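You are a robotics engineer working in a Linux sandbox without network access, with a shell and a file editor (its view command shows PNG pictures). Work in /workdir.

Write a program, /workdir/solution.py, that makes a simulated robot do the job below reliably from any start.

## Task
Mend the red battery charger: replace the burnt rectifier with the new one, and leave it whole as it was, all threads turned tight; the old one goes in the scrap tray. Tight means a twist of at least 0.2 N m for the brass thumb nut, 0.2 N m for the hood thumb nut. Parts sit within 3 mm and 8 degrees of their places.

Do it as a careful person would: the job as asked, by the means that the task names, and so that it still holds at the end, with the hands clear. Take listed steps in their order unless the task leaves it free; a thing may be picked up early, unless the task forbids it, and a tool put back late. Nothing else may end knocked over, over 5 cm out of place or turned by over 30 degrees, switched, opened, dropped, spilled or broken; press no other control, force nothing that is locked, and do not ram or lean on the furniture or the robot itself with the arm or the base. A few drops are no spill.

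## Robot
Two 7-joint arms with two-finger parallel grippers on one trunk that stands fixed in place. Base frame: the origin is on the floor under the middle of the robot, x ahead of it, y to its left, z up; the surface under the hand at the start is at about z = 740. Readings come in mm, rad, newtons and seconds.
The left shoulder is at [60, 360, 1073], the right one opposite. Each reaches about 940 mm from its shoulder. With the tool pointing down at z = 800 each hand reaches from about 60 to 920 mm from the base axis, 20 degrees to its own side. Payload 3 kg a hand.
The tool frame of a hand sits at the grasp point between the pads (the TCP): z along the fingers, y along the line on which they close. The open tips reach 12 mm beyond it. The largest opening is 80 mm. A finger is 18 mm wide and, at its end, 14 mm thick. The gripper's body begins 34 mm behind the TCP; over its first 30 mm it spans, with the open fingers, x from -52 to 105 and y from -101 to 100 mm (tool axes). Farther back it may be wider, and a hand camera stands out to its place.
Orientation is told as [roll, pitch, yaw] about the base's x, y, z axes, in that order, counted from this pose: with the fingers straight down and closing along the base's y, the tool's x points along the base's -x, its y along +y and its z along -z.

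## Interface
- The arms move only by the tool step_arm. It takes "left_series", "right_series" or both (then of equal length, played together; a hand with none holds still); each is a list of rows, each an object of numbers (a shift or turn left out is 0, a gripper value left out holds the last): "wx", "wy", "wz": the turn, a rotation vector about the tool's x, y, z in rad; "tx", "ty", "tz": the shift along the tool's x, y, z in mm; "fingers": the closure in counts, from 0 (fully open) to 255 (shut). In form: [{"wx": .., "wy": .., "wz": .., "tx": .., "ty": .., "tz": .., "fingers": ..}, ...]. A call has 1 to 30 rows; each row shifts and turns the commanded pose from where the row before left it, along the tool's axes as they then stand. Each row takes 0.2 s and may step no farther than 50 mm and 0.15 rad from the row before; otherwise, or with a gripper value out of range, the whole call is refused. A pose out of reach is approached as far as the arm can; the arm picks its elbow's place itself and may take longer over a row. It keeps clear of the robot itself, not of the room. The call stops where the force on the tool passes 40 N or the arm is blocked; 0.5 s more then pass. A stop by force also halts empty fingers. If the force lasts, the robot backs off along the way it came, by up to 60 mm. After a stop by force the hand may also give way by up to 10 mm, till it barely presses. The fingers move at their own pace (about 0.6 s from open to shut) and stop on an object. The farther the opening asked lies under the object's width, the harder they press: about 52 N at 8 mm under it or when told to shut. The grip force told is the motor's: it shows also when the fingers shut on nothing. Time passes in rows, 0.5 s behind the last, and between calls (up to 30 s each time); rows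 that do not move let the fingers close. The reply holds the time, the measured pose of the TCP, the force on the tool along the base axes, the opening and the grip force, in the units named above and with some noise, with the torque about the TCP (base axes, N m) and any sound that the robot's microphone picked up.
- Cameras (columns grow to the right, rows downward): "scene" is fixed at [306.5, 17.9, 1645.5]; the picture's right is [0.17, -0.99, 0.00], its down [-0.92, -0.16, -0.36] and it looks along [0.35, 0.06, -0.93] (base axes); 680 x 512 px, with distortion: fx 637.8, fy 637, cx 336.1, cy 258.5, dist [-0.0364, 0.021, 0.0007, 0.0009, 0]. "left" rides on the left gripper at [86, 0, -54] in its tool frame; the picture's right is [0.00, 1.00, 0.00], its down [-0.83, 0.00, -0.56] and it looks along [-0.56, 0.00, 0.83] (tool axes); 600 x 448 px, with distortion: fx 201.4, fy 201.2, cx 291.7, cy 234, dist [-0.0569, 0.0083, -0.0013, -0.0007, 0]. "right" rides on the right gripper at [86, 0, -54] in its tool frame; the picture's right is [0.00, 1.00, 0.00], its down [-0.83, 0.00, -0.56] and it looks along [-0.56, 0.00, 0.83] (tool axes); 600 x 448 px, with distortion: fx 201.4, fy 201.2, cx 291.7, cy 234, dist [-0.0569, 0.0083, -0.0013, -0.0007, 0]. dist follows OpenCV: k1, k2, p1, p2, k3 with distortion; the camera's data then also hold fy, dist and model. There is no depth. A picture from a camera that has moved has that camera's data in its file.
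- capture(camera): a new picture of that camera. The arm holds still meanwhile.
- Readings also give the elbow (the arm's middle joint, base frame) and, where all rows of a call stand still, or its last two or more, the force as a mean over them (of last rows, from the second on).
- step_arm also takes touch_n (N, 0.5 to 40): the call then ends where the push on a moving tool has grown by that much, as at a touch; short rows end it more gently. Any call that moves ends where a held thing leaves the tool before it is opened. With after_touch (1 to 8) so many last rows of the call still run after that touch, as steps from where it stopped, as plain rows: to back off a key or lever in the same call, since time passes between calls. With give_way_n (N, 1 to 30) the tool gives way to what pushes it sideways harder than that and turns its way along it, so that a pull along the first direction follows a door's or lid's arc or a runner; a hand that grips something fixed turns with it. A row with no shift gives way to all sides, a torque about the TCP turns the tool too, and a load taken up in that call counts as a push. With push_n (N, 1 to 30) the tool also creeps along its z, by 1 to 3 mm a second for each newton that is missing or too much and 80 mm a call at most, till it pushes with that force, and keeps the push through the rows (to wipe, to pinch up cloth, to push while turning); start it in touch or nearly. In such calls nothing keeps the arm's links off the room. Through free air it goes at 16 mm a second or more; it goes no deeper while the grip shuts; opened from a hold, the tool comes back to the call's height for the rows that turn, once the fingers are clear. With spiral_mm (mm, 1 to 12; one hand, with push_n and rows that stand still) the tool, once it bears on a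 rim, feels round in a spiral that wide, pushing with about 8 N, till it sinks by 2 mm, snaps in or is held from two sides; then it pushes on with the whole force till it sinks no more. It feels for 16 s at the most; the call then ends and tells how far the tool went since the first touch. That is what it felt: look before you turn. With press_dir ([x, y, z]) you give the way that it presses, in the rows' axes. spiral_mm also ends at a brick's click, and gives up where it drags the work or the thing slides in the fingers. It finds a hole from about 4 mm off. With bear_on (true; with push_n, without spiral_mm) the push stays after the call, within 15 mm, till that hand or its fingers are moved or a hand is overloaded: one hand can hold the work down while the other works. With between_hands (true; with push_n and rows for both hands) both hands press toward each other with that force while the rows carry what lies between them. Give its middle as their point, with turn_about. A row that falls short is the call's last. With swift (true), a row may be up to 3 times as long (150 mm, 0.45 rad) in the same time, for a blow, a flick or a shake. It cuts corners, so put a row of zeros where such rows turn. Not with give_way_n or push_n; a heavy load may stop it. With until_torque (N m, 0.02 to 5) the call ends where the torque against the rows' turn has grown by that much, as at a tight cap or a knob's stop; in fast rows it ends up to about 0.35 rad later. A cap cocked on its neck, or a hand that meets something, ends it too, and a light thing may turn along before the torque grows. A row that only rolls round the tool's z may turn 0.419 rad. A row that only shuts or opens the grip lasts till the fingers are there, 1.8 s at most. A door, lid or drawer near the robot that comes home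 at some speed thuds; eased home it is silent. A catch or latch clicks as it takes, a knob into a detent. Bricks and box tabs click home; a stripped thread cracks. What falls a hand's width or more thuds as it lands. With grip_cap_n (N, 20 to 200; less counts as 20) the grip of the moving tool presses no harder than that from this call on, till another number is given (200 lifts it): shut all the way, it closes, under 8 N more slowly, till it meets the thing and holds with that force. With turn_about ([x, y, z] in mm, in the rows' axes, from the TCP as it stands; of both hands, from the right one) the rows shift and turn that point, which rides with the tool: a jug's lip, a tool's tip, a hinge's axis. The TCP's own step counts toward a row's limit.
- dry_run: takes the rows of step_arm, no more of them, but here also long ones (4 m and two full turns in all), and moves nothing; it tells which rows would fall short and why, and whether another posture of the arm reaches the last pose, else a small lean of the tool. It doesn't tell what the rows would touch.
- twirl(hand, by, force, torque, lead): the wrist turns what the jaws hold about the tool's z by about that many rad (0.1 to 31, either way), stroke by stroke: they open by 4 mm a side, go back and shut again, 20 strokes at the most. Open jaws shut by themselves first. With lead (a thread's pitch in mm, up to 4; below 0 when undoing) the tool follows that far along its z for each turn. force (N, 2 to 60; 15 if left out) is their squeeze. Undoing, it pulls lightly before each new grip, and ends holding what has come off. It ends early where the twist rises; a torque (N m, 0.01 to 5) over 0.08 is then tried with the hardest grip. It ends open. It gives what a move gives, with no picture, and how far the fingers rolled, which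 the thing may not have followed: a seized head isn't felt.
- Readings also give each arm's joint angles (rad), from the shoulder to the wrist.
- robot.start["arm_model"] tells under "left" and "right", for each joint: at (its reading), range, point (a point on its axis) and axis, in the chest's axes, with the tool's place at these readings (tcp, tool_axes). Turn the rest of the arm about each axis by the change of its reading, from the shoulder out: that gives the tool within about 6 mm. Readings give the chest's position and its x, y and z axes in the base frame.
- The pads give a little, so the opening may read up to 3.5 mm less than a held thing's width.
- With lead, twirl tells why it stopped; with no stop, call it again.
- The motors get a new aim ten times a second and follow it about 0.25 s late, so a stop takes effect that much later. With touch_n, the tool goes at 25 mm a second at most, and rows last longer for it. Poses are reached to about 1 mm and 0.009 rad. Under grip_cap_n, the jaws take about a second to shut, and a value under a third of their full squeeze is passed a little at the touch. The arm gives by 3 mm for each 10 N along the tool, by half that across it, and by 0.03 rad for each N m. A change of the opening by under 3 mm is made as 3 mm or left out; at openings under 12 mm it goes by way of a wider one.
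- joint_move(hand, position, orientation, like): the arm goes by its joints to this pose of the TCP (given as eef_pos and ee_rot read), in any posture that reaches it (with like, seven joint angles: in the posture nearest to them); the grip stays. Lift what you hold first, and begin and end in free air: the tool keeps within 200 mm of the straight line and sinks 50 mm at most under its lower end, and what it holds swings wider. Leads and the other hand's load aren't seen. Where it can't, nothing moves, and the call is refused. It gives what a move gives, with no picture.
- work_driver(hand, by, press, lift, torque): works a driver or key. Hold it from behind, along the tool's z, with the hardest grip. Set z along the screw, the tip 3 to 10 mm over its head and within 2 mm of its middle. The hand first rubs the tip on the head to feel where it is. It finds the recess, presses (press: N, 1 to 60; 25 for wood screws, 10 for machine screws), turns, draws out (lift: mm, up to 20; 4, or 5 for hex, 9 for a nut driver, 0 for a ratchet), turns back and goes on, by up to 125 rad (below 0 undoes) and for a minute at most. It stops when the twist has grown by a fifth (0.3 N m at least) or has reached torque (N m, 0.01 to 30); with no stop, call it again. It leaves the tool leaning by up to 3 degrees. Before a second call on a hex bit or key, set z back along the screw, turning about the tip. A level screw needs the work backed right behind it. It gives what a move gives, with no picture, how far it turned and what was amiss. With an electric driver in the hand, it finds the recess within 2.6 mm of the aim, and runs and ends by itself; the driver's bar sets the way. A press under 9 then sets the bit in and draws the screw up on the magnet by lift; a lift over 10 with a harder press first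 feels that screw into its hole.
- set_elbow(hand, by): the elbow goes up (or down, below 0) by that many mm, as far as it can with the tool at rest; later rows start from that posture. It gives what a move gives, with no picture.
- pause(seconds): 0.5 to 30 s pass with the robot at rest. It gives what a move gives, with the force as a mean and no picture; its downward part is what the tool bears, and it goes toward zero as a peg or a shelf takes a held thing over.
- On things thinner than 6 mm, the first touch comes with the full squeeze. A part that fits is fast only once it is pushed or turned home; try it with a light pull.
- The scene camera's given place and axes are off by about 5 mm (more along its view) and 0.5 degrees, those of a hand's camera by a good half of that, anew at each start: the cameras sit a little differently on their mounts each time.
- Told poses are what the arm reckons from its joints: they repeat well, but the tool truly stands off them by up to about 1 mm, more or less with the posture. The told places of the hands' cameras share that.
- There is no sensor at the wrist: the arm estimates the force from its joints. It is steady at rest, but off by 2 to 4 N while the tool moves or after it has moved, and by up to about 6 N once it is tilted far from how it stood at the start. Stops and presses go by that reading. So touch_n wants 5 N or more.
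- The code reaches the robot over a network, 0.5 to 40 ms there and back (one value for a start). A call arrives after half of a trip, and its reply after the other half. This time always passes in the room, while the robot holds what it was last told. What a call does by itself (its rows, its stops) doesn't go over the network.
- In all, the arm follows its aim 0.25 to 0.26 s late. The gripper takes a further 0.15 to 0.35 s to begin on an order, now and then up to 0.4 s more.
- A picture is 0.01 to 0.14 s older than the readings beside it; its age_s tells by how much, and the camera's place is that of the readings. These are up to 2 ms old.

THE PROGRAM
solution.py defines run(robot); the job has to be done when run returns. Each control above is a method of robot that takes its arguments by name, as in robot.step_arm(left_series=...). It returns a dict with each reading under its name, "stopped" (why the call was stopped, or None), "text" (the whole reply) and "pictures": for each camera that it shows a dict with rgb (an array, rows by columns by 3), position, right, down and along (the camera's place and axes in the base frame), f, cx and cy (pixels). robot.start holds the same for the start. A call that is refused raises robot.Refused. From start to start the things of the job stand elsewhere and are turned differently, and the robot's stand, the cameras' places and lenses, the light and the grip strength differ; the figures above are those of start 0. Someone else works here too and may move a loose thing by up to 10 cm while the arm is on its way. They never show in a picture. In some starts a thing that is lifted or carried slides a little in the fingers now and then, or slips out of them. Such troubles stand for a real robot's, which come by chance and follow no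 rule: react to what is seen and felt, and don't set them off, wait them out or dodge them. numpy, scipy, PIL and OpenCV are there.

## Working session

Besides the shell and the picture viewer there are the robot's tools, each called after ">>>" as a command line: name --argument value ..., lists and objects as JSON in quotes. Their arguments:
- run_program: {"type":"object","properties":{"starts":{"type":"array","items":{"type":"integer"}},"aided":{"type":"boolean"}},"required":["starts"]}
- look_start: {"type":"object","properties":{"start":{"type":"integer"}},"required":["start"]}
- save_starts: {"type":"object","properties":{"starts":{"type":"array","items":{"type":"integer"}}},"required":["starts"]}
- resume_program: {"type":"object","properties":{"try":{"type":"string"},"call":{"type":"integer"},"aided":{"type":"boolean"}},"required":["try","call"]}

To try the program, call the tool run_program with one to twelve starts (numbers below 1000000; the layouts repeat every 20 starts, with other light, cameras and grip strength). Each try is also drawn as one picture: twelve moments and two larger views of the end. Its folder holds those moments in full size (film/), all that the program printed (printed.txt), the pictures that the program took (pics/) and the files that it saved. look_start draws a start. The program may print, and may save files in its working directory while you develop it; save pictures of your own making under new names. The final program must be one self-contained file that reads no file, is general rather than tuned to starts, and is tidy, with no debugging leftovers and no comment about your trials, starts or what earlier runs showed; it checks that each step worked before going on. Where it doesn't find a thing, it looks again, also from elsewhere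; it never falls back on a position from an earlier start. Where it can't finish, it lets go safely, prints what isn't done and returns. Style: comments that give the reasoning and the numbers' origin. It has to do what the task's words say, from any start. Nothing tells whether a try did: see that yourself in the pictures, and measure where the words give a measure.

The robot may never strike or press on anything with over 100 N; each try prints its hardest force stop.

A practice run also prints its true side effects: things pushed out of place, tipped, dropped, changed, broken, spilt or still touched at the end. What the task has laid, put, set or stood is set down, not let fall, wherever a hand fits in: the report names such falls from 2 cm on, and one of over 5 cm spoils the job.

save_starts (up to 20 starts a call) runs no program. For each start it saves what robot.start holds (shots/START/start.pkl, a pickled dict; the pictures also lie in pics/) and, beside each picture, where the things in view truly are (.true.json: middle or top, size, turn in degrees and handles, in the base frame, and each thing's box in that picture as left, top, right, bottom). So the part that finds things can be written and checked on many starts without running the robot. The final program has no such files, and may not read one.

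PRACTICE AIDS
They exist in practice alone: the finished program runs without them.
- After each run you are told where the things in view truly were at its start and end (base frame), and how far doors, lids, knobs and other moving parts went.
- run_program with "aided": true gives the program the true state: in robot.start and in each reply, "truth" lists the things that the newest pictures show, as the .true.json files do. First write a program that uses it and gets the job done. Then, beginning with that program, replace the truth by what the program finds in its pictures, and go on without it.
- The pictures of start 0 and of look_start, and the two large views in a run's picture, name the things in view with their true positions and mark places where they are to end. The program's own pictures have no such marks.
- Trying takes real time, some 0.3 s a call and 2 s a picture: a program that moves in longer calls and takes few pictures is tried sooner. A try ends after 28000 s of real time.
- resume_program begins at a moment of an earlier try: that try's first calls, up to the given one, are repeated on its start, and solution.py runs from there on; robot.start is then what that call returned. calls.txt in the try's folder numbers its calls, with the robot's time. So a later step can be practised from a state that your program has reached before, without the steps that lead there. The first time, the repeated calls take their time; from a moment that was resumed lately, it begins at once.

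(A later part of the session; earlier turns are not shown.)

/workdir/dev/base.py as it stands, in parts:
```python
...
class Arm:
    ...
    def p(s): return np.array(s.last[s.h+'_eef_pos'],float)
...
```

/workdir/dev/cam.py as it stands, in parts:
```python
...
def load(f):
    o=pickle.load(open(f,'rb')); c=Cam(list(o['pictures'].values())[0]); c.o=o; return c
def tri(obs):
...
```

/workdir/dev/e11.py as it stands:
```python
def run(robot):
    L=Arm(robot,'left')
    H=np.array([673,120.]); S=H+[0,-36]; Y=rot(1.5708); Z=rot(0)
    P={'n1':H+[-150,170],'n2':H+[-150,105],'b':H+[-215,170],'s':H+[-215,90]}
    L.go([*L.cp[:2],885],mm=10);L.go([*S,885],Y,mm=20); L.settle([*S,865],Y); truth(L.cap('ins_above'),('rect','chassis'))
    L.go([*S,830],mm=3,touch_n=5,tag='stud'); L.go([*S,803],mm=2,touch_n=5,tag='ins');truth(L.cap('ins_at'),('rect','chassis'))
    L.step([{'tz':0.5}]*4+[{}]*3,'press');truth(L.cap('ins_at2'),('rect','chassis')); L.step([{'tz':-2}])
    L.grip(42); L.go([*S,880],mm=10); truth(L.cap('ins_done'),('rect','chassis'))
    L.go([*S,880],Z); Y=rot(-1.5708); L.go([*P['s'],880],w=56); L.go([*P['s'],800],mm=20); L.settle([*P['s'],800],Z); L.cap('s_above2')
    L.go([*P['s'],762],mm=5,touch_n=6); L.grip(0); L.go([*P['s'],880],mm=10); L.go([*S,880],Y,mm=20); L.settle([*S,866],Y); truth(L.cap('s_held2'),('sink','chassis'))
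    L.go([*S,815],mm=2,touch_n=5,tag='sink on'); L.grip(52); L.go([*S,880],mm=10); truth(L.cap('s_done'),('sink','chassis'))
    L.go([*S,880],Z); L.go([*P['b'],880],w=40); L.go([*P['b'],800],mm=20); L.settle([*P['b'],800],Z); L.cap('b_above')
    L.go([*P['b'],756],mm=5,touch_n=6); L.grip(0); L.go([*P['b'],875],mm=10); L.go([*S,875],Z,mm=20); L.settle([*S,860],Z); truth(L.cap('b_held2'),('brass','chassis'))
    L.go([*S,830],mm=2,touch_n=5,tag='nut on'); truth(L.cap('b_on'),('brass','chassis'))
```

View /workdir/tmp/a.png

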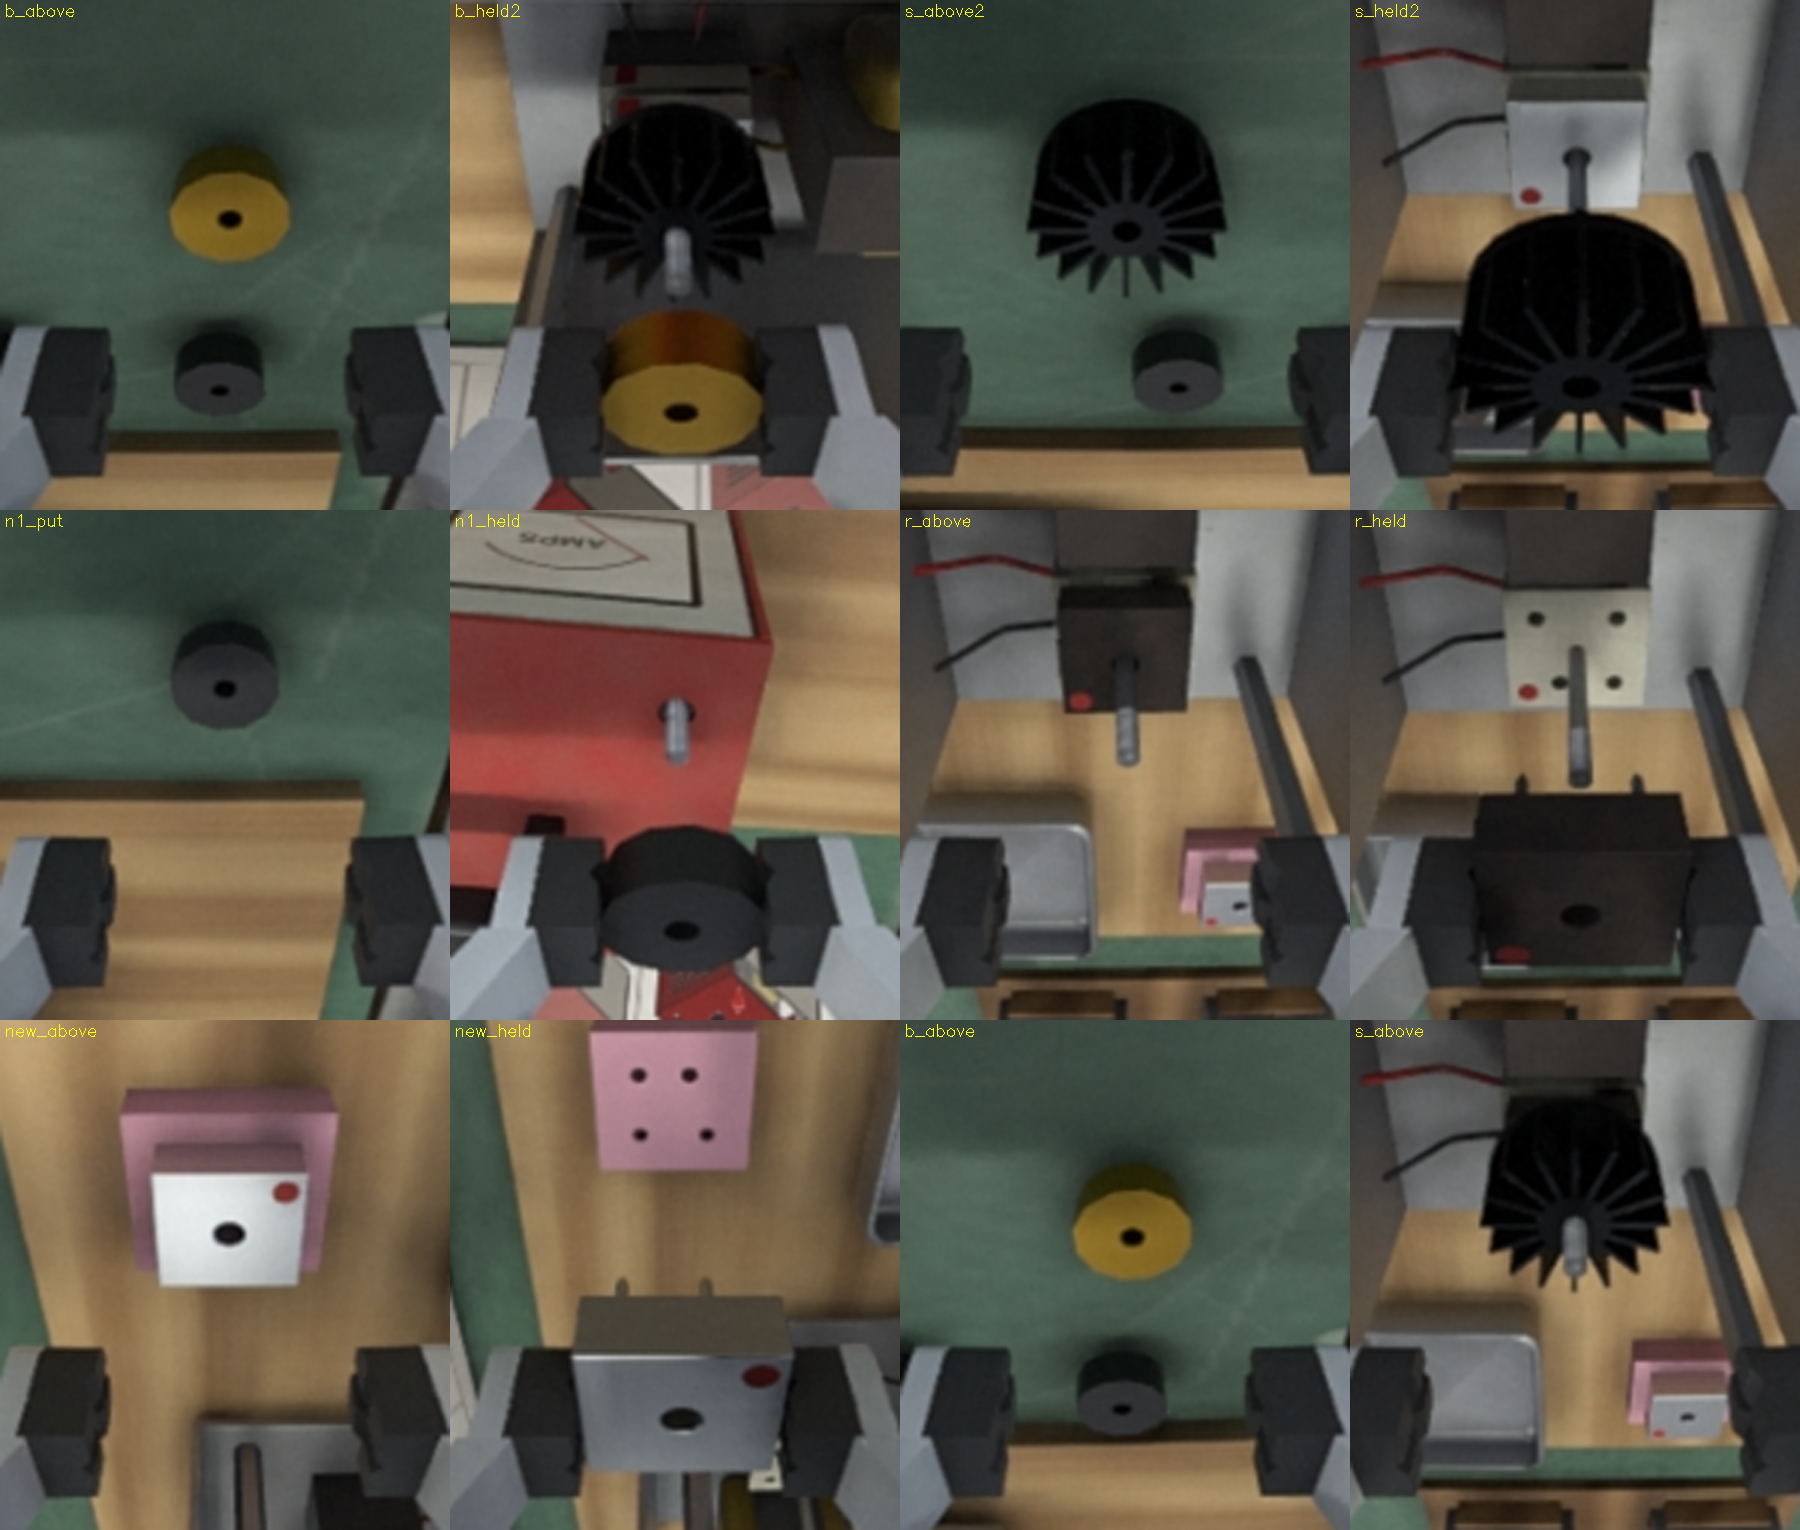

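```bash
mkdir -p /workdir/src; cd /workdir; cat > src/a_head.py <<'EOF'
import cv2
import numpy as np
from scipy.spatial.transform import Rotation

PI = np.pi
UP = np.array([0.0, 0.0, 1.0])


# ---------------------------------------------------------------- poses

def pose(p=(0, 0, 0), R=np.eye(3)):
    T = np.eye(4)
    T[:3, :3], T[:3, 3] = R, p
    return T


def turn(w):
    return Rotation.from_rotvec(w).as_matrix()


def flat(p, yaw=0.0):
    """The pose of an upright thing."""
    return pose(p, turn(UP * yaw))


def down(p, yaw):
    """The pose of a tool that points straight down."""
    return pose(p, turn(UP * yaw) @ np.diag([-1.0, 1.0, -1.0]))


def at(T, P):
    return np.asarray(P, float) @ T[:3, :3].T + T[:3, 3]


def nudged(T, d):
    """T shifted by d[:3] and turned about its own origin by d[3:]."""
    return pose(T[:3, 3] + d[:3], turn(d[3:]) @ T[:3, :3])


def yaw_of(T):
    """Heading of a thing or tool, read from its y axis."""
    return np.arctan2(-T[0, 1], T[1, 1])


def wrap(a, period=2 * PI):
    return (a + period / 2) % period - period / 2


def norm(v):
    return np.linalg.norm(v, axis=-1)


def grid(*axes):
    return np.stack(np.meshgrid(*axes, indexing='ij'), -1).reshape(-1, len(axes))


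inv = np.linalg.inv
EOF
cat > src/b_shapes.py <<'EOF'


# ---------------------------------------------------------------- edge models
# A model is a table of points on edges: place (3), direction (3), the normals
# of the two faces that meet there (3 + 3), and 1 where the edge shows only as
# an outline (the flank of a cylinder).

def line(a, b, n1=UP, n2=UP, step=3.0, outline=0):
    a, b = np.array(a, float), np.array(b, float)
    n = max(2, int(norm(b - a) / step))
    return np.array([[*(a + (b - a) * (i + 0.5) / n), *((b - a) / norm(b - a)), *n1, *n2, outline]
                     for i in range(n)])


def ring(r, z, face=1, n=12, xy=(0, 0), rim=False):
    """A circle on a top (face 1) or bottom (-1); a rim also shows from the side."""
    rows = []
    for a in np.arange(n) * 2 * PI / n:
        out = np.array([np.cos(a), np.sin(a), 0])
        rows.append([*(r * out + [*xy, z]), *np.cross(UP, out), *(face * UP), *(out if rim else face * UP), 0])
    return np.array(rows)


def flanks(r, z0, z1, xy=(0, 0), step=4.0):
    ways = [np.array([np.cos(a), np.sin(a), 0]) for a in np.arange(49) * PI / 24]
    return np.vstack([line(r * b + [*xy, z0], r * b + [*xy, z1], a, c, step, 1)
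                      for a, b, c in zip(ways[0::2], ways[1::2], ways[2::2])])


def block(lo, hi, step=3.0):
    rows, corner, axes = [], np.array([lo, hi], float), np.eye(3)
    for k in range(3):
        i, j = (k + 1) % 3, (k + 2) % 3
        for s, t in grid((0, 1), (0, 1)):
            base = axes[i] * corner[s, i] + axes[j] * corner[t, j]
            rows.append(line(base + axes[k] * lo[k], base + axes[k] * hi[k],
                             axes[i] * (2 * s - 1), axes[j] * (2 * t - 1), step))
    return np.vstack(rows)


def moved(model, T):
    R = T[:3, :3]
    return np.hstack([at(T, model[:, :3]), *[model[:, i:i + 3] @ R.T for i in (3, 6, 9)], model[:, 12:]])
EOF
cat > src/c_view.py <<'EOF'


# ---------------------------------------------------------------- seeing

class View:
    """One picture with its camera; for a hand's camera also the tool's pose and opening."""

    def __init__(self, pic, tool=None, opening=80.0, mount=np.zeros(6)):
        self.rgb = cv2.GaussianBlur(pic['rgb'].astype(np.float32), (0, 0), 0.6)
        # The root lifts the dark parts, so that black on grey counts like grey on white.
        self.tone = np.sqrt(self.rgb + 4) * 16
        gx, gy = (cv2.Scharr(self.tone, cv2.CV_32F, *k, scale=1 / 32) for k in ((1, 0), (0, 1)))
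        self.slopes = np.dstack([(gx * gx).sum(2), (gx * gy).sum(2), (gy * gy).sum(2)])
        self.focal = np.array([pic['f'], pic.get('fy', pic['f'])])
        self.centre = np.array([pic['cx'], pic['cy']])
        self.dist = np.array(pic.get('dist', np.zeros(5)), float)
        u, _, v = np.linalg.svd(np.array([pic['right'], pic['down'], pic['along']], float).T)
        self.told = pose(pic['position'], u @ v)
        self.tool, self.opening = tool, opening
        self.remount(mount)

    def remount(self, mount):
        """Correct the told camera pose by the mount's error, given in the tool's axes."""
        self.pose = self.told
        if self.tool is not None:
            self.pose = self.tool @ nudged(inv(self.tool) @ self.told, mount)
        self.eye = self.pose[:3, 3]

    def project(self, P):
        q = (P - self.eye) @ self.pose[:3, :3]
        x, y = (np.clip(q[..., i] / np.maximum(q[..., 2], 1), -3, 3) for i in (0, 1))
        k1, k2, p1, p2, k3 = self.dist
        r = x * x + y * y
        s = 1 + np.minimum(r, 4) * (k1 + np.minimum(r, 4) * (k2 + np.minimum(r, 4) * k3))
        uv = [x * s + 2 * p1 * x * y + p2 * (r + 2 * x * x), y * s + 2 * p2 * x * y + p1 * (r + 2 * y * y)]
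        return np.stack(uv, -1) * self.focal + self.centre

    def shows(self, P):
        """Which points lie in the picture and not behind the gripper."""
        uv = self.project(P)
        ok = np.all((uv > 3) & (uv < np.array(self.rgb.shape[1::-1]) - 4), -1)
        if self.tool is not None:
            eye, q = at(inv(self.tool), self.eye), at(inv(self.tool), P)
            ray = q - eye
            ok &= -ray[..., 0] < 3.2 * ray[..., 2]          # the body fills the picture's foot
            for x in (10, 0, -10):                           # across the fingers' 18 mm
                s = (x - eye[0]) / np.minimum(ray[..., 0], -1e-6)
                y = np.abs(eye[1] + s * ray[..., 1]) - self.opening / 2
                back = 13 - (eye[2] + s * ray[..., 2])
                ok &= ~((s < 1) & (back > 0) & (y > -0.5) & (y < 16 + back))
        return ok

    def pick(self, image, uv):
        xy = np.asarray(uv, np.float32).reshape(-1, 2)
        padded = np.resize(xy, (-(-len(xy) // 512), 512, 2))
        out = cv2.remap(image, padded, None, cv2.INTER_LINEAR, borderMode=cv2.BORDER_REPLICATE)
        return out.reshape(-1, 3)[:len(xy)].reshape(*np.shape(uv)[:-1], 3)

    def colour(self, P):
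        return self.pick(self.rgb, self.project(P))

    def facing(self, model):
        sight = self.eye - model[:, :3]
        sight /= norm(sight)[:, None]
        a, b = ((model[:, i:i + 3] * sight).sum(1) for i in (6, 9))
        return np.where(model[:, 12] > 0, a * b < 0, np.maximum(a, b) > 0.08)

    def across(self, P, along):
        """Where edge points show, and the unit normals of the edge in the picture."""
        uv = self.project(P)
        t = self.project(P + 0.2 * along) - uv
        return uv, t[..., ::-1] * [1, -1] / (norm(t)[..., None] + 1e-9)

    def sharpness(self, uv, n):
        """How much more the picture changes across the edge than along it, from 0 to 1."""
        xx, xy, yy = np.moveaxis(self.pick(self.slopes, uv), -1, 0)
        cross = np.maximum(xx * n[..., 0] ** 2 + 2 * xy * n[..., 0] * n[..., 1] + yy * n[..., 1] ** 2, 0)
        gain = np.maximum(np.sqrt(cross) - np.sqrt(np.maximum(xx + yy - cross, 0)), 0)
        return gain ** 2 / (gain ** 2 + 6.0 ** 2)            # grain gives slopes of 1 to 3

    def match(self, model, reach):
        """For the visible points of a placed model, the likeliest edge within reach (px)."""
        index = np.flatnonzero(self.facing(model) & self.shows(model[:, :3]))
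        uv, n = self.across(model[index, :3], model[index, 3:6])
        steps = np.arange(-reach - 1, reach + 1.01, 0.5)
        if not len(index):
            return index, uv, n, np.zeros(0)
        tone = self.pick(self.tone, uv[:, None] + steps[:, None] * n[:, None])
        slope, steps = norm(tone[:, 2:] - tone[:, :-2]), steps[1:-1]
        left, mid, right = slope[:, :-2], slope[:, 1:-1], slope[:, 2:]
        merit = np.where((mid >= left) & (mid >= right), np.sqrt(mid), 0) * np.exp(-(steps[1:-1] / reach) ** 2)
        rows, k = np.arange(len(index)), merit.argmax(1)
        left, mid, right = left[rows, k], mid[rows, k], right[rows, k]
        shift = steps[1:-1][k] + np.clip(0.25 * (right - left) / (2 * mid - left - right + 1e-6), -0.5, 0.5)
        found = uv + shift[:, None] * n
        return index, found, n, self.sharpness(found, n) * (merit[rows, k] > 0)


def solve(views, place, x, leeway, reaches=(4, 3, 2, 2, 1.5, 1.5)):
    """Adjust the numbers x, each loosely held within its leeway, till the model place(x)
    lies on the pictures' edges. Gives x and the share of the visible model that does."""
    x, leeway = np.array(x, float), np.array(leeway, float)
    start, free = x.copy(), np.flatnonzero(leeway)
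    for reach in reaches:
        model = place(x)
        matches = [v.match(model, reach) for v in views]

        def misses(x):
            P = place(x)[:, :3]
            return np.concatenate([((v.project(P[i]) - uv) * n).sum(1) for v, (i, uv, n, _) in zip(views, matches)])

        sure = np.concatenate([m[3] for m in matches])
        if len(sure) < 8:
            return x, 0.0
        r = misses(x)
        J = np.stack([(misses(x + 1e-3 * leeway * (np.arange(len(x)) == k)) - r) * 1e3 for k in free], 1)
        off, step = ((x - start)[free] / leeway[free]), np.zeros(len(free))
        for _ in range(3):
            w = sure / (1 + ((r + J @ step) / (0.3 * reach)) ** 2) ** 2 / 0.5 ** 2
            step = -np.linalg.solve(J.T * w @ J + np.eye(len(free)), J.T * w @ r + off)
        x[free] += step * leeway[free]
    return x, float(np.mean(sure * np.exp(-(misses(x) / 0.8) ** 2)))


def fit(views, model, T, leeway, **how):
    """Refine a thing's pose; leeway is for its shift and its turn along the base's axes."""
    d, score = solve(views, lambda d: moved(model, nudged(T, d)), np.zeros(6), leeway, **how)
    return nudged(T, d), score


def sweep(views, model, T, shifts):
    """How well the model at T, moved by each of the shifts, lies on the pictures' edges."""
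    total, count = np.zeros(len(shifts)), np.zeros(len(shifts))
    placed = moved(model, T)
    for v in views:
        seen = placed[v.facing(placed)]
        P = seen[:, :3] + shifts[:, None]
        ok = v.shows(P)
        total += (v.sharpness(*v.across(P, seen[:, 3:6])) * ok).sum(1)
        count += np.maximum(ok.sum(1), 0.6 * len(seen))
    return total / np.maximum(count, 1)
EOF
cat > dev/lib.py <<'EOF'
import sys,pickle,glob,os
_src=''.join(open(f).read() for f in sorted(glob.glob('/workdir/src/[a-y]_*.py')))
exec(compile(_src,'/workdir/tmp/all.py','exec'))
open('/workdir/tmp/all.py','w').write(_src)
np.set_printoptions(precision=2,suppress=True,linewidth=170)
def lv(f,mount=np.zeros(6)):
    o=pickle.load(open(f,'rb')); k,p=list(o['pictures'].items())[0]
    v=View(p,None if k=='scene' else pose(o['p'],o['R']),o.get('w',80),mount); v.o=o; v.raw=p['rgb']; v.name=os.path.basename(f)[:-4]; return v
def tr(v,name): return [(np.array(t['centre']),t['yaw'],t['tilt']) for t in v.o.get('truth') or [] if name in t['name'] and 'centre' in t]
def draw(v,models=(),sc=2,box=None,g=0.8):
    h,w=v.raw.shape[:2]; x0,y0,x1,y1=box or (0,0,w,h)
    im=cv2.resize((255*(v.raw[y0:y1,x0:x1,::-1]/255.)**g).astype(np.uint8),None,fx=sc,fy=sc,interpolation=cv2.INTER_CUBIC)
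    for m in models:
        m=m[v.facing(m)&v.shows(m[:,:3])]
        for u in (v.project(m[:,:3])-[x0,y0]+.5)*sc-.5: cv2.circle(im,tuple(np.round(u*16).astype(int).tolist()),16,(255,255,0),-1,cv2.LINE_AA,4)
    cv2.putText(im,v.name,(4,16),0,.55,(0,255,255),1); return im
def around(v,p,r=60):
    u=v.project(np.array(p,float)).astype(int); h,w=v.raw.shape[:2]; x=int(np.clip(u[0]-r,0,w-2*r)); y=int(np.clip(u[1]-r,0,h-2*r)); return (x,y,x+2*r,y+2*r)
def mont(ims,cols,out='/workdir/tmp/a.png'):
    h=max(i.shape[0] for i in ims); w=max(i.shape[1] for i in ims)
    ims=[cv2.copyMakeBorder(i,0,h-i.shape[0],0,w-i.shape[1],0) for i in ims]
    while len(ims)%cols: ims.append(np.zeros_like(ims[0]))
    cv2.imwrite(out,np.vstack([np.hstack(ims[i:i+cols]) for i in range(0,len(ims),cols)]))
EOF
cat > dev/t1.py <<'EOF'
from lib import *
import time
V=[lv('../runs/011_start9/cal%d.pkl'%i) for i in (0,1,2,5)]
def hoodm(a=62,b=88,nx=42,ny=70,r=12.8,h=14,sr=2,sh=15):
    m=[line((-a,-b,0),(-a,b,0)),line((a,-b,0),(a,b,0)),line((-a,-b,0),(a,-b,0)),line((-a,b,0),(a,b,0))]
    m=[x[np.linspace(0,len(x)-1,38).astype(int)] for x in m]
    for s in (1,-1): m+=[ring(r,h,n=24,xy=(-nx*s,ny*s)),ring(sr,sh,n=8,xy=(-nx*s,ny*s))]
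    return np.vstack(m)
T0=flat((673,120,839))
M=hoodm()
def place(x):
    for v in V: v.remount(x[6:12])
    return moved(M,nudged(T0,x[:6]))
t=time.time()
x,s=solve(V,place,np.zeros(12),[10,10,5,.004,.004,.1,3,3,0,.005,.005,.005],reaches=(8,6,5,4,3,2,2,1.5,1.5)); print(x[:3],x[3:6]*1e3,x[6:9],x[9:]*1e3,s,time.time()-t)
def place2(x):
    for v in V: v.remount(x[6:12])
    return moved(hoodm(*x[12:]),nudged(T0,x[:6]))
y,s=solve(V,place2,[*x,62,88,42,70,12.8,14,2,15],[10,10,5,.004,.004,.1,3,3,0,.005,.005,.005,1,1,1,1,1,1,1,1],reaches=(2,2,1.5,1.5,1.5)); print(y[:3],y[3:6]*1e3,y[6:9],y[9:12]*1e3,y[12:],s)
m=place2(y)
for v in V:
    i,uv,n,w=v.match(m,1.5); r=((v.project(m[i,:3])-uv)*n).sum(1); print(np.median(abs(r[w>.5])),w.mean())
mont([draw(v,[m],2,(100,60,500,360)) for v in V],2)
EOF
cd dev; python t1.py
```

```text
[-0.03  0.23  2.41] [ 1.75 -2.45  3.31] [ 1.92 -2.75  0.  ] [-1.75  1.27  0.61] 0.6538857666084154 0.05843639373779297
[0.01 0.24 2.36] [ 1.64 -1.84  3.39] [ 2.07 -2.73  0.  ] [-1.63  0.96  0.61] [62.03 88.08 42.03 70.07 12.76 13.82  1.63 14.62] 0.6764671064459344
0.2778400451747535 0.7883106231278864
0.15023060724560555 0.7796308648261632
0.1525862196935428 0.7235842911833922
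0.15632288056931237 0.7788760258350393
```

View /workdir/tmp/a.png

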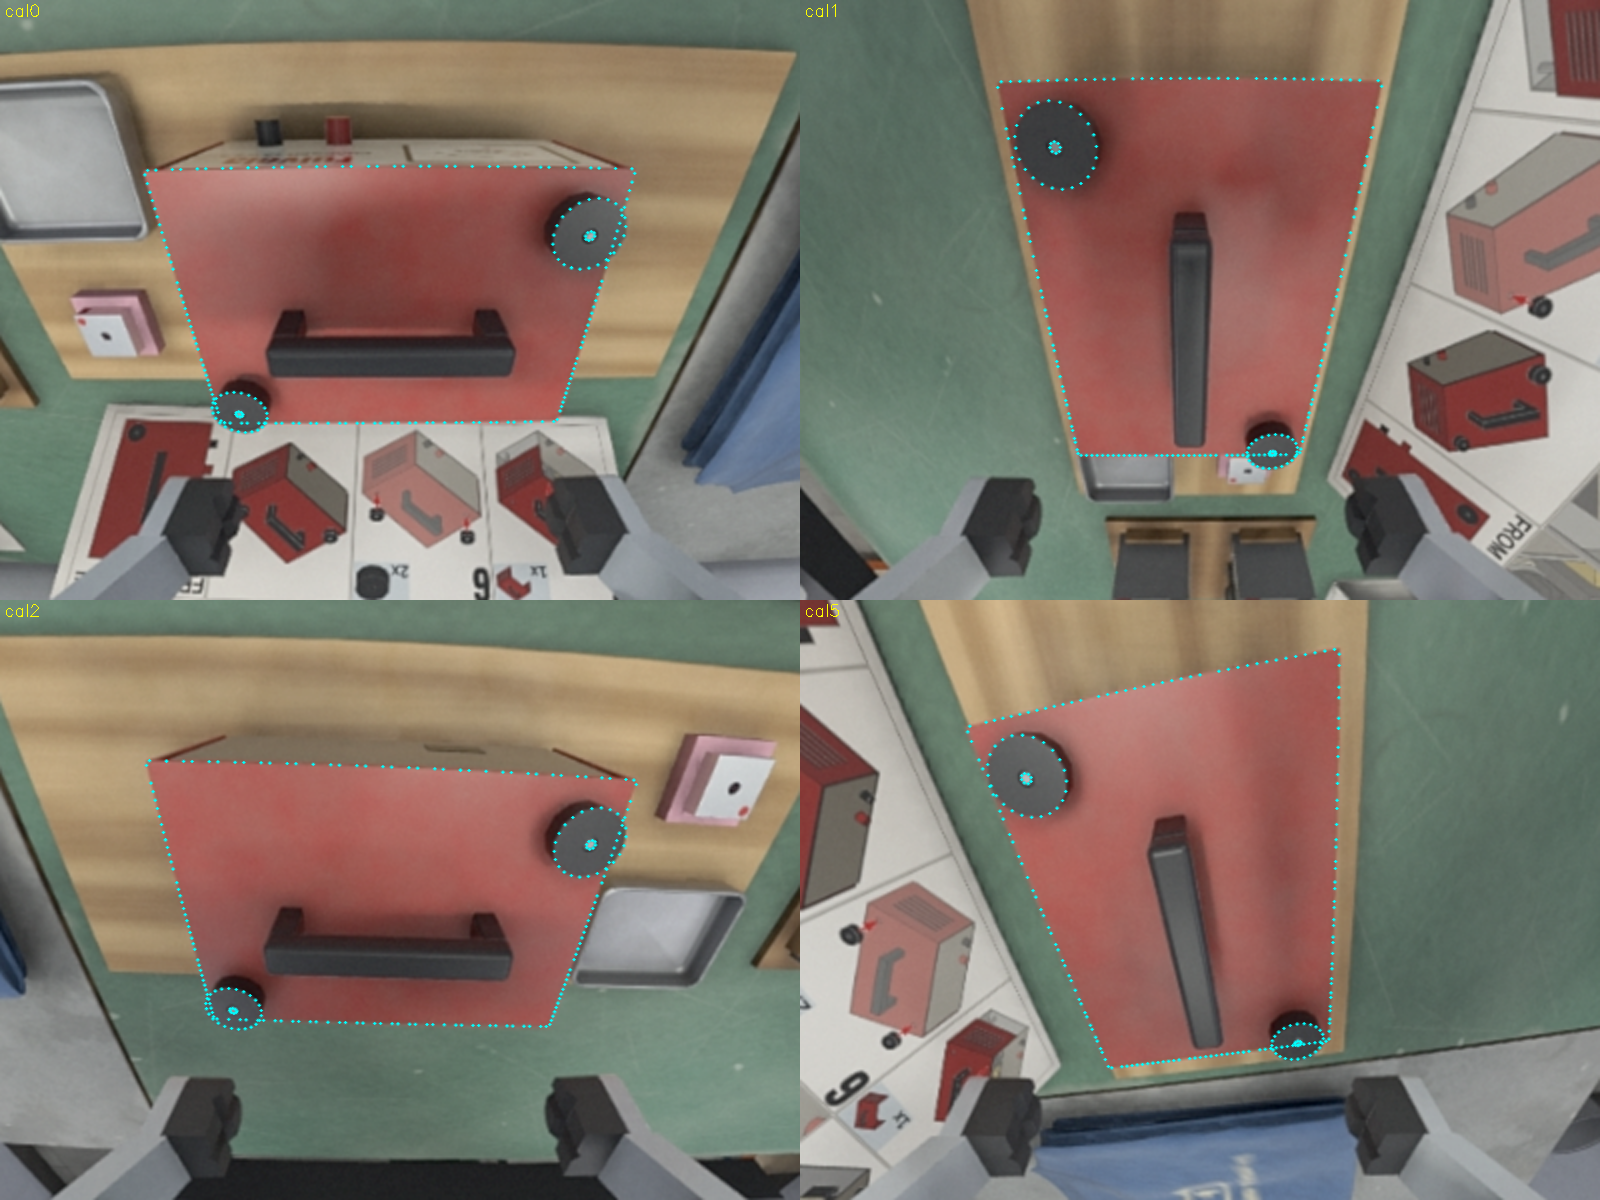

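```bash
cd /workdir/dev; cat > t2.py <<'EOF'
from lib import *
m9=np.array([1.92,-2.75,2.4,-1.75e-3,1.27e-3,.61e-3])
V=[lv('../runs/011_start9/%s.pkl'%n,m9) for n in ('in_a','s_above','r_above')]+[lv('../runs/012_start9/%s.pkl'%n,m9) for n in ('ins_done',)]
X=np.eye(3)
def chm(xo=62,xi=59,b=84,top=-3,floor=-80,sy=-36,st=-4,pt=15,nx=42,ny=70):
    m=[]
    for s in (1,-1):
        m+=[line((s*xo,-b,top),(s*xo,b,top),step=6),line((s*xi,-b,top),(s*xi,b,top),step=6)]
        for t in (1,-1): m+=[line((s*xi,t*b,top),(s*xi,t*b,floor),-s*X[0],t*X[1],step=6)]
        m+=[line((-xi,s*b,floor),(xi,s*b,floor),step=6)]
        m+=[ring(1.8,pt,n=8,xy=(-nx*s,ny*s)),flanks(2,1,pt,(-nx*s,ny*s),2)]
    m+=[ring(1.8,st,n=8,xy=(0,sy)),flanks(2,-18,st,(0,sy),2)]
    return np.vstack(m)
T0=flat((673,120.2,839),.003)
m=moved(chm(),T0)
mont([draw(v,[m],2,(90,40,510,380)) for v in V],2)
EOF
python t2.py
```

```text
(no output)
```

View /workdir/tmp/a.png

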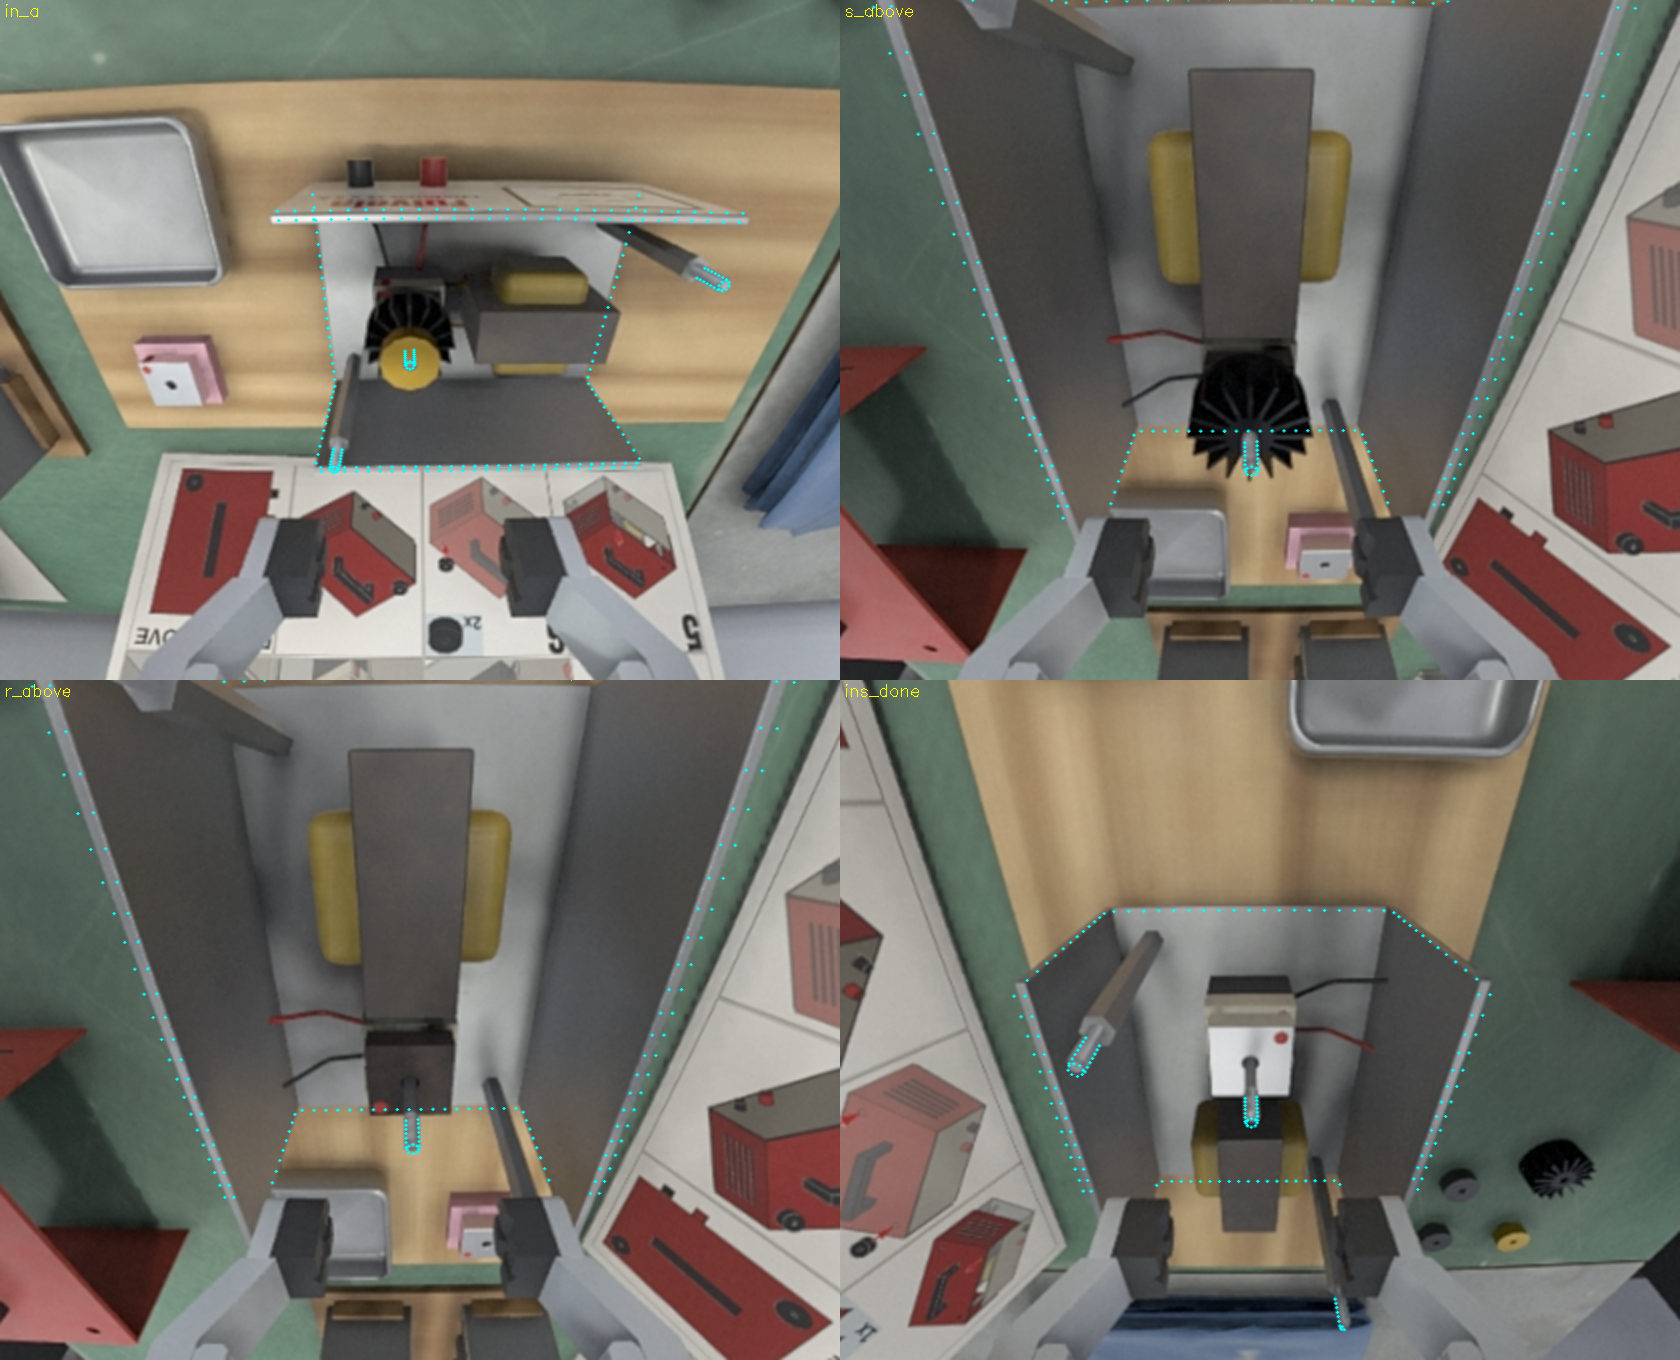

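```bash
cd /workdir/dev; cat > t2.py <<'EOF'
from lib import *
m9=np.array([1.92,-2.75,2.4,-1.75e-3,1.27e-3,.61e-3])
V=[lv('../runs/011_start9/%s.pkl'%n,m9) for n in ('in_a','s_above','r_above','r_held','b_held')]+[lv('../runs/012_start9/%s.pkl'%n,m9) for n in ('ins_done','s_held2','b_held2','ins_above')]
X=np.eye(3)
def L(a,b,n,n1=UP,n2=UP): return line(a,b,n1,n2,step=norm(np.subtract(a,b))/(n+.5))
def chm(xo=60,xi=58,b=84,top=-3,floor=-80,sy=-36,st=-4,pt=15,nx=42,ny=70,tx=13,ty0=1,ty1=65,tz=-27):
    m=[]
    for s in (1,-1):
        m+=[L((s*xo,-b,top),(s*xo,b,top),28),L((s*xi,-b,top),(s*xi,b,top),28)]
        for t in (1,-1): m+=[L((s*xi,t*b,top),(s*xi,t*b,floor),12,-s*X[0],t*X[1])]
        m+=[L((-xi,s*b,floor),(xi,s*b,floor),18)]
        m+=[ring(1.8,pt,n=8,xy=(-nx*s,ny*s)),flanks(2,1,15,(-nx*s,ny*s),2)]
        m+=[L((s*tx,ty0,tz),(s*tx,ty1,tz),15)]
    m+=[L((-tx,y,tz),(tx,y,tz),8) for y in (ty0,ty1)]
    m+=[ring(1.8,st,n=8,xy=(0,sy)),flanks(2,-18,-4,(0,sy),2)]
    return np.vstack(m)
T0=flat((673,120.2,839),.003)
x,s=solve(V,lambda x:moved(chm(*x[6:]),nudged(T0,x[:6])),[0]*6+[60,58,84,-3,-80,-36,-4,15,42,70,13,1,65,-27],[1,1,0,0,0,.01]+[2]*14,reaches=(4,3,3,2,2,1.5,1.5,1.5,1.5))
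print(x,s)
m=moved(chm(*x[6:]),nudged(T0,x[:6]))
for v in V:
    T,s=fit([v],chm(*x[6:]),T0,[5,5,0,0,0,.03]); print(v.name,T[:3,3],yaw_of(T).round(4),round(s,2))
mont([draw(v,[m],2,(90,40,510,380)) for v in (V[0],V[2],V[5],V[7])],2)
EOF
python t2.py
```

```text
[ -0.2   -0.71   0.     0.     0.     0.    60.53  57.8   83.91  -2.47 -83.84 -35.05  -4.71  15.2   41.38  70.45  13.86   1.05  64.07 -27.33] 0.5037121015459068
in_a [673.   120.33 839.  ] 0.003 0.52
s_above [672.76 119.93 839.  ] 0.0035 0.53
r_above [672.83 119.39 839.  ] 0.0026 0.58
r_held [672.75 119.59 839.  ] 0.0025 0.59
b_held [672.7  119.41 839.  ] 0.0026 0.48
ins_done [672.81 119.46 839.  ] 0.0028 0.56
s_held2 [672.66 119.48 839.  ] 0.0028 0.56
b_held2 [672.9  119.56 839.  ] 0.0031 0.53
ins_above [672.89 119.29 839.  ] 0.0037 0.45
```

View /workdir/tmp/a.png

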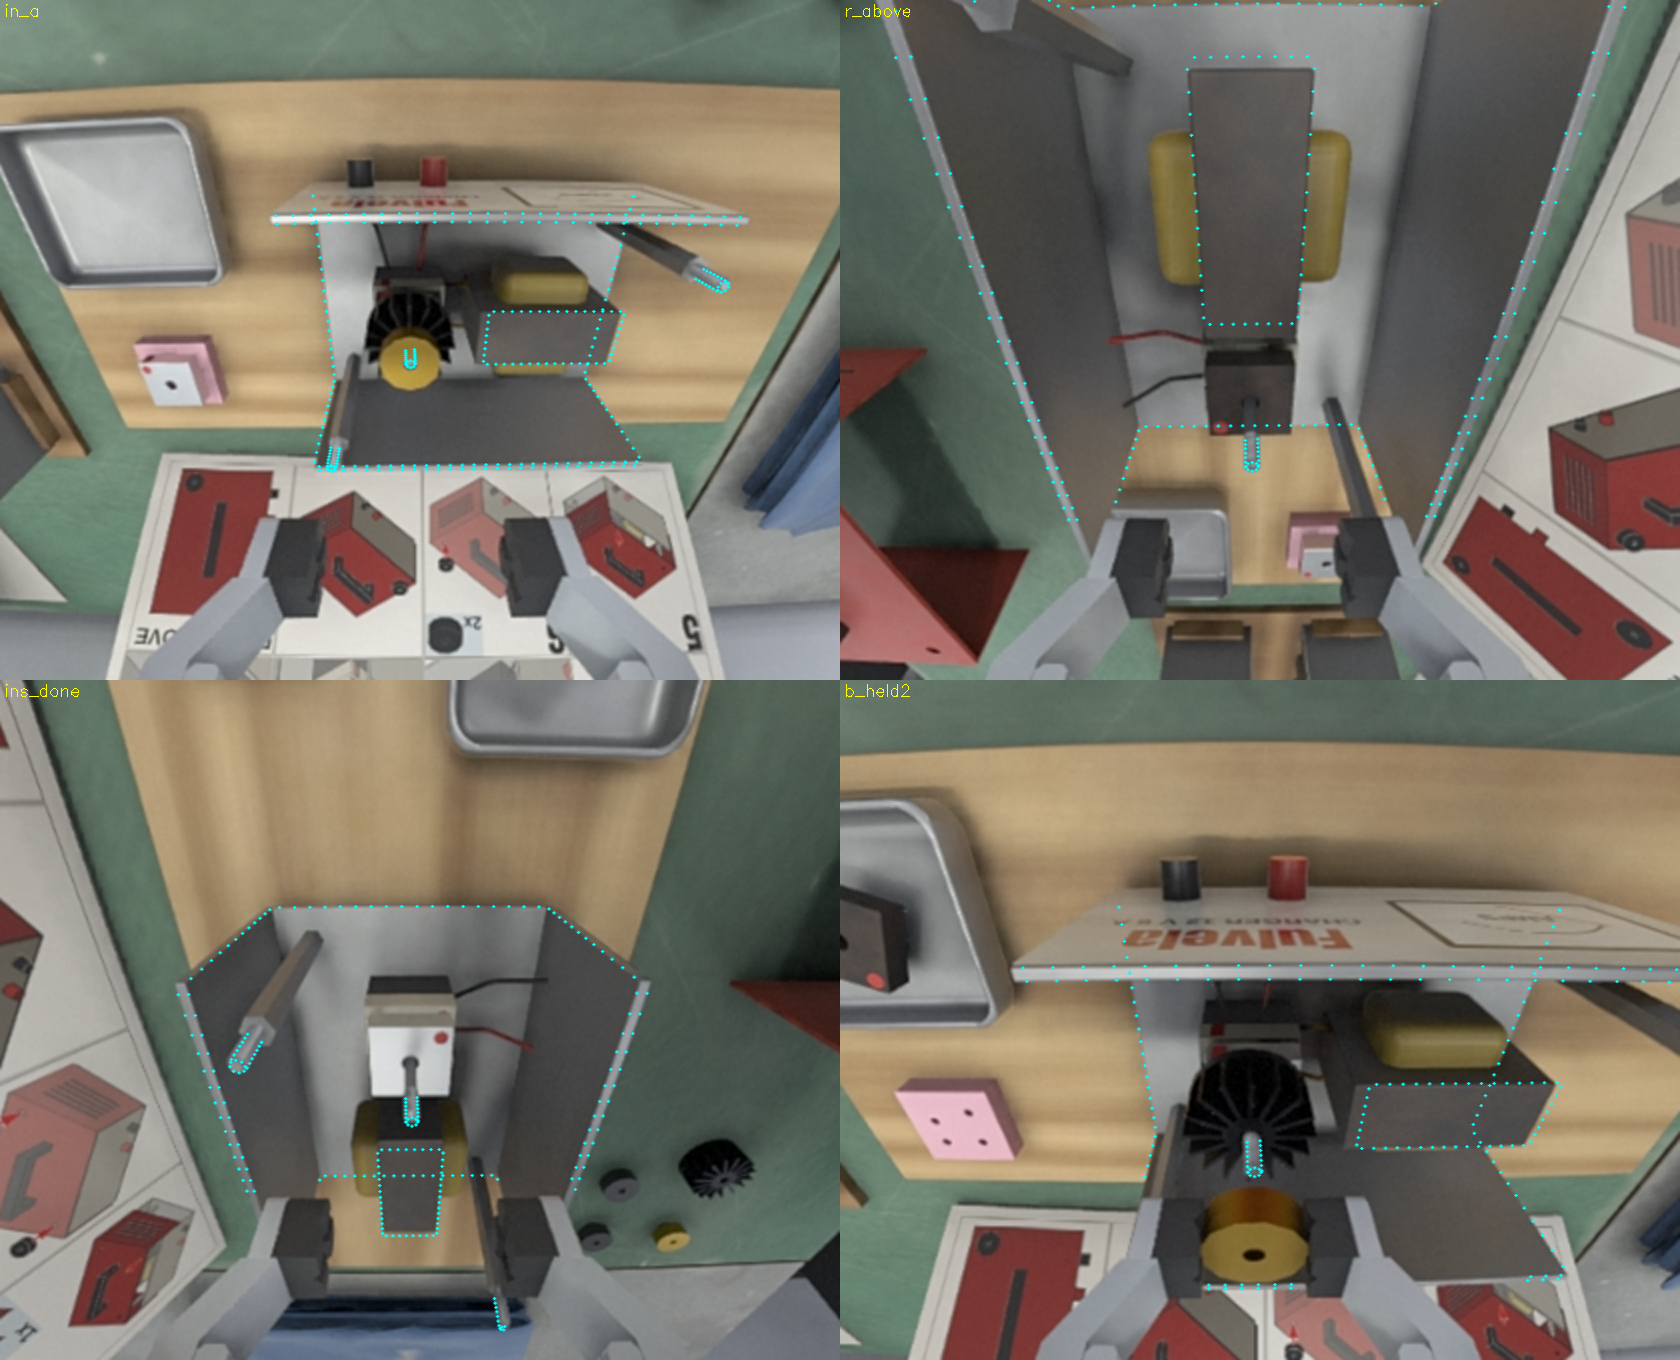

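```bash
cd /workdir/dev; sed -i 's/\[60,58,84,-3,-80,-36,-4,15,42,70,13,1,65,-27\],\[1,1,0,0,0,.01\]+\[2\]\*14/[60.3,57.8,84,-2.5,-83,-36,-4,15,42,70,14,-4,62,-27],[1,1,0,0,0,.01]+[2,2,2,2,2,0,2,0,0,0,2,2,2,2]/' t2.py; python t2.py
```

```text
[ -0.2   -0.74   0.     0.     0.     0.    60.53  57.8   83.91  -2.47 -83.82 -36.    -4.81  15.    42.    70.    13.86  -3.33  62.17 -27.43] 0.5300560928770572
in_a [672.97 120.15 839.  ] 0.0019 0.55
s_above [672.74 119.89 839.  ] 0.0041 0.56
r_above [672.85 119.34 839.  ] 0.0033 0.61
r_held [672.75 119.59 839.  ] 0.0025 0.61
b_held [672.72 119.13 839.  ] 0.0027 0.52
ins_done [672.84 119.4  839.  ] 0.0023 0.59
s_held2 [672.65 119.47 839.  ] 0.0026 0.59
b_held2 [672.9  119.47 839.  ] 0.0032 0.57
ins_above [672.87 119.29 839.  ] 0.0035 0.44
```

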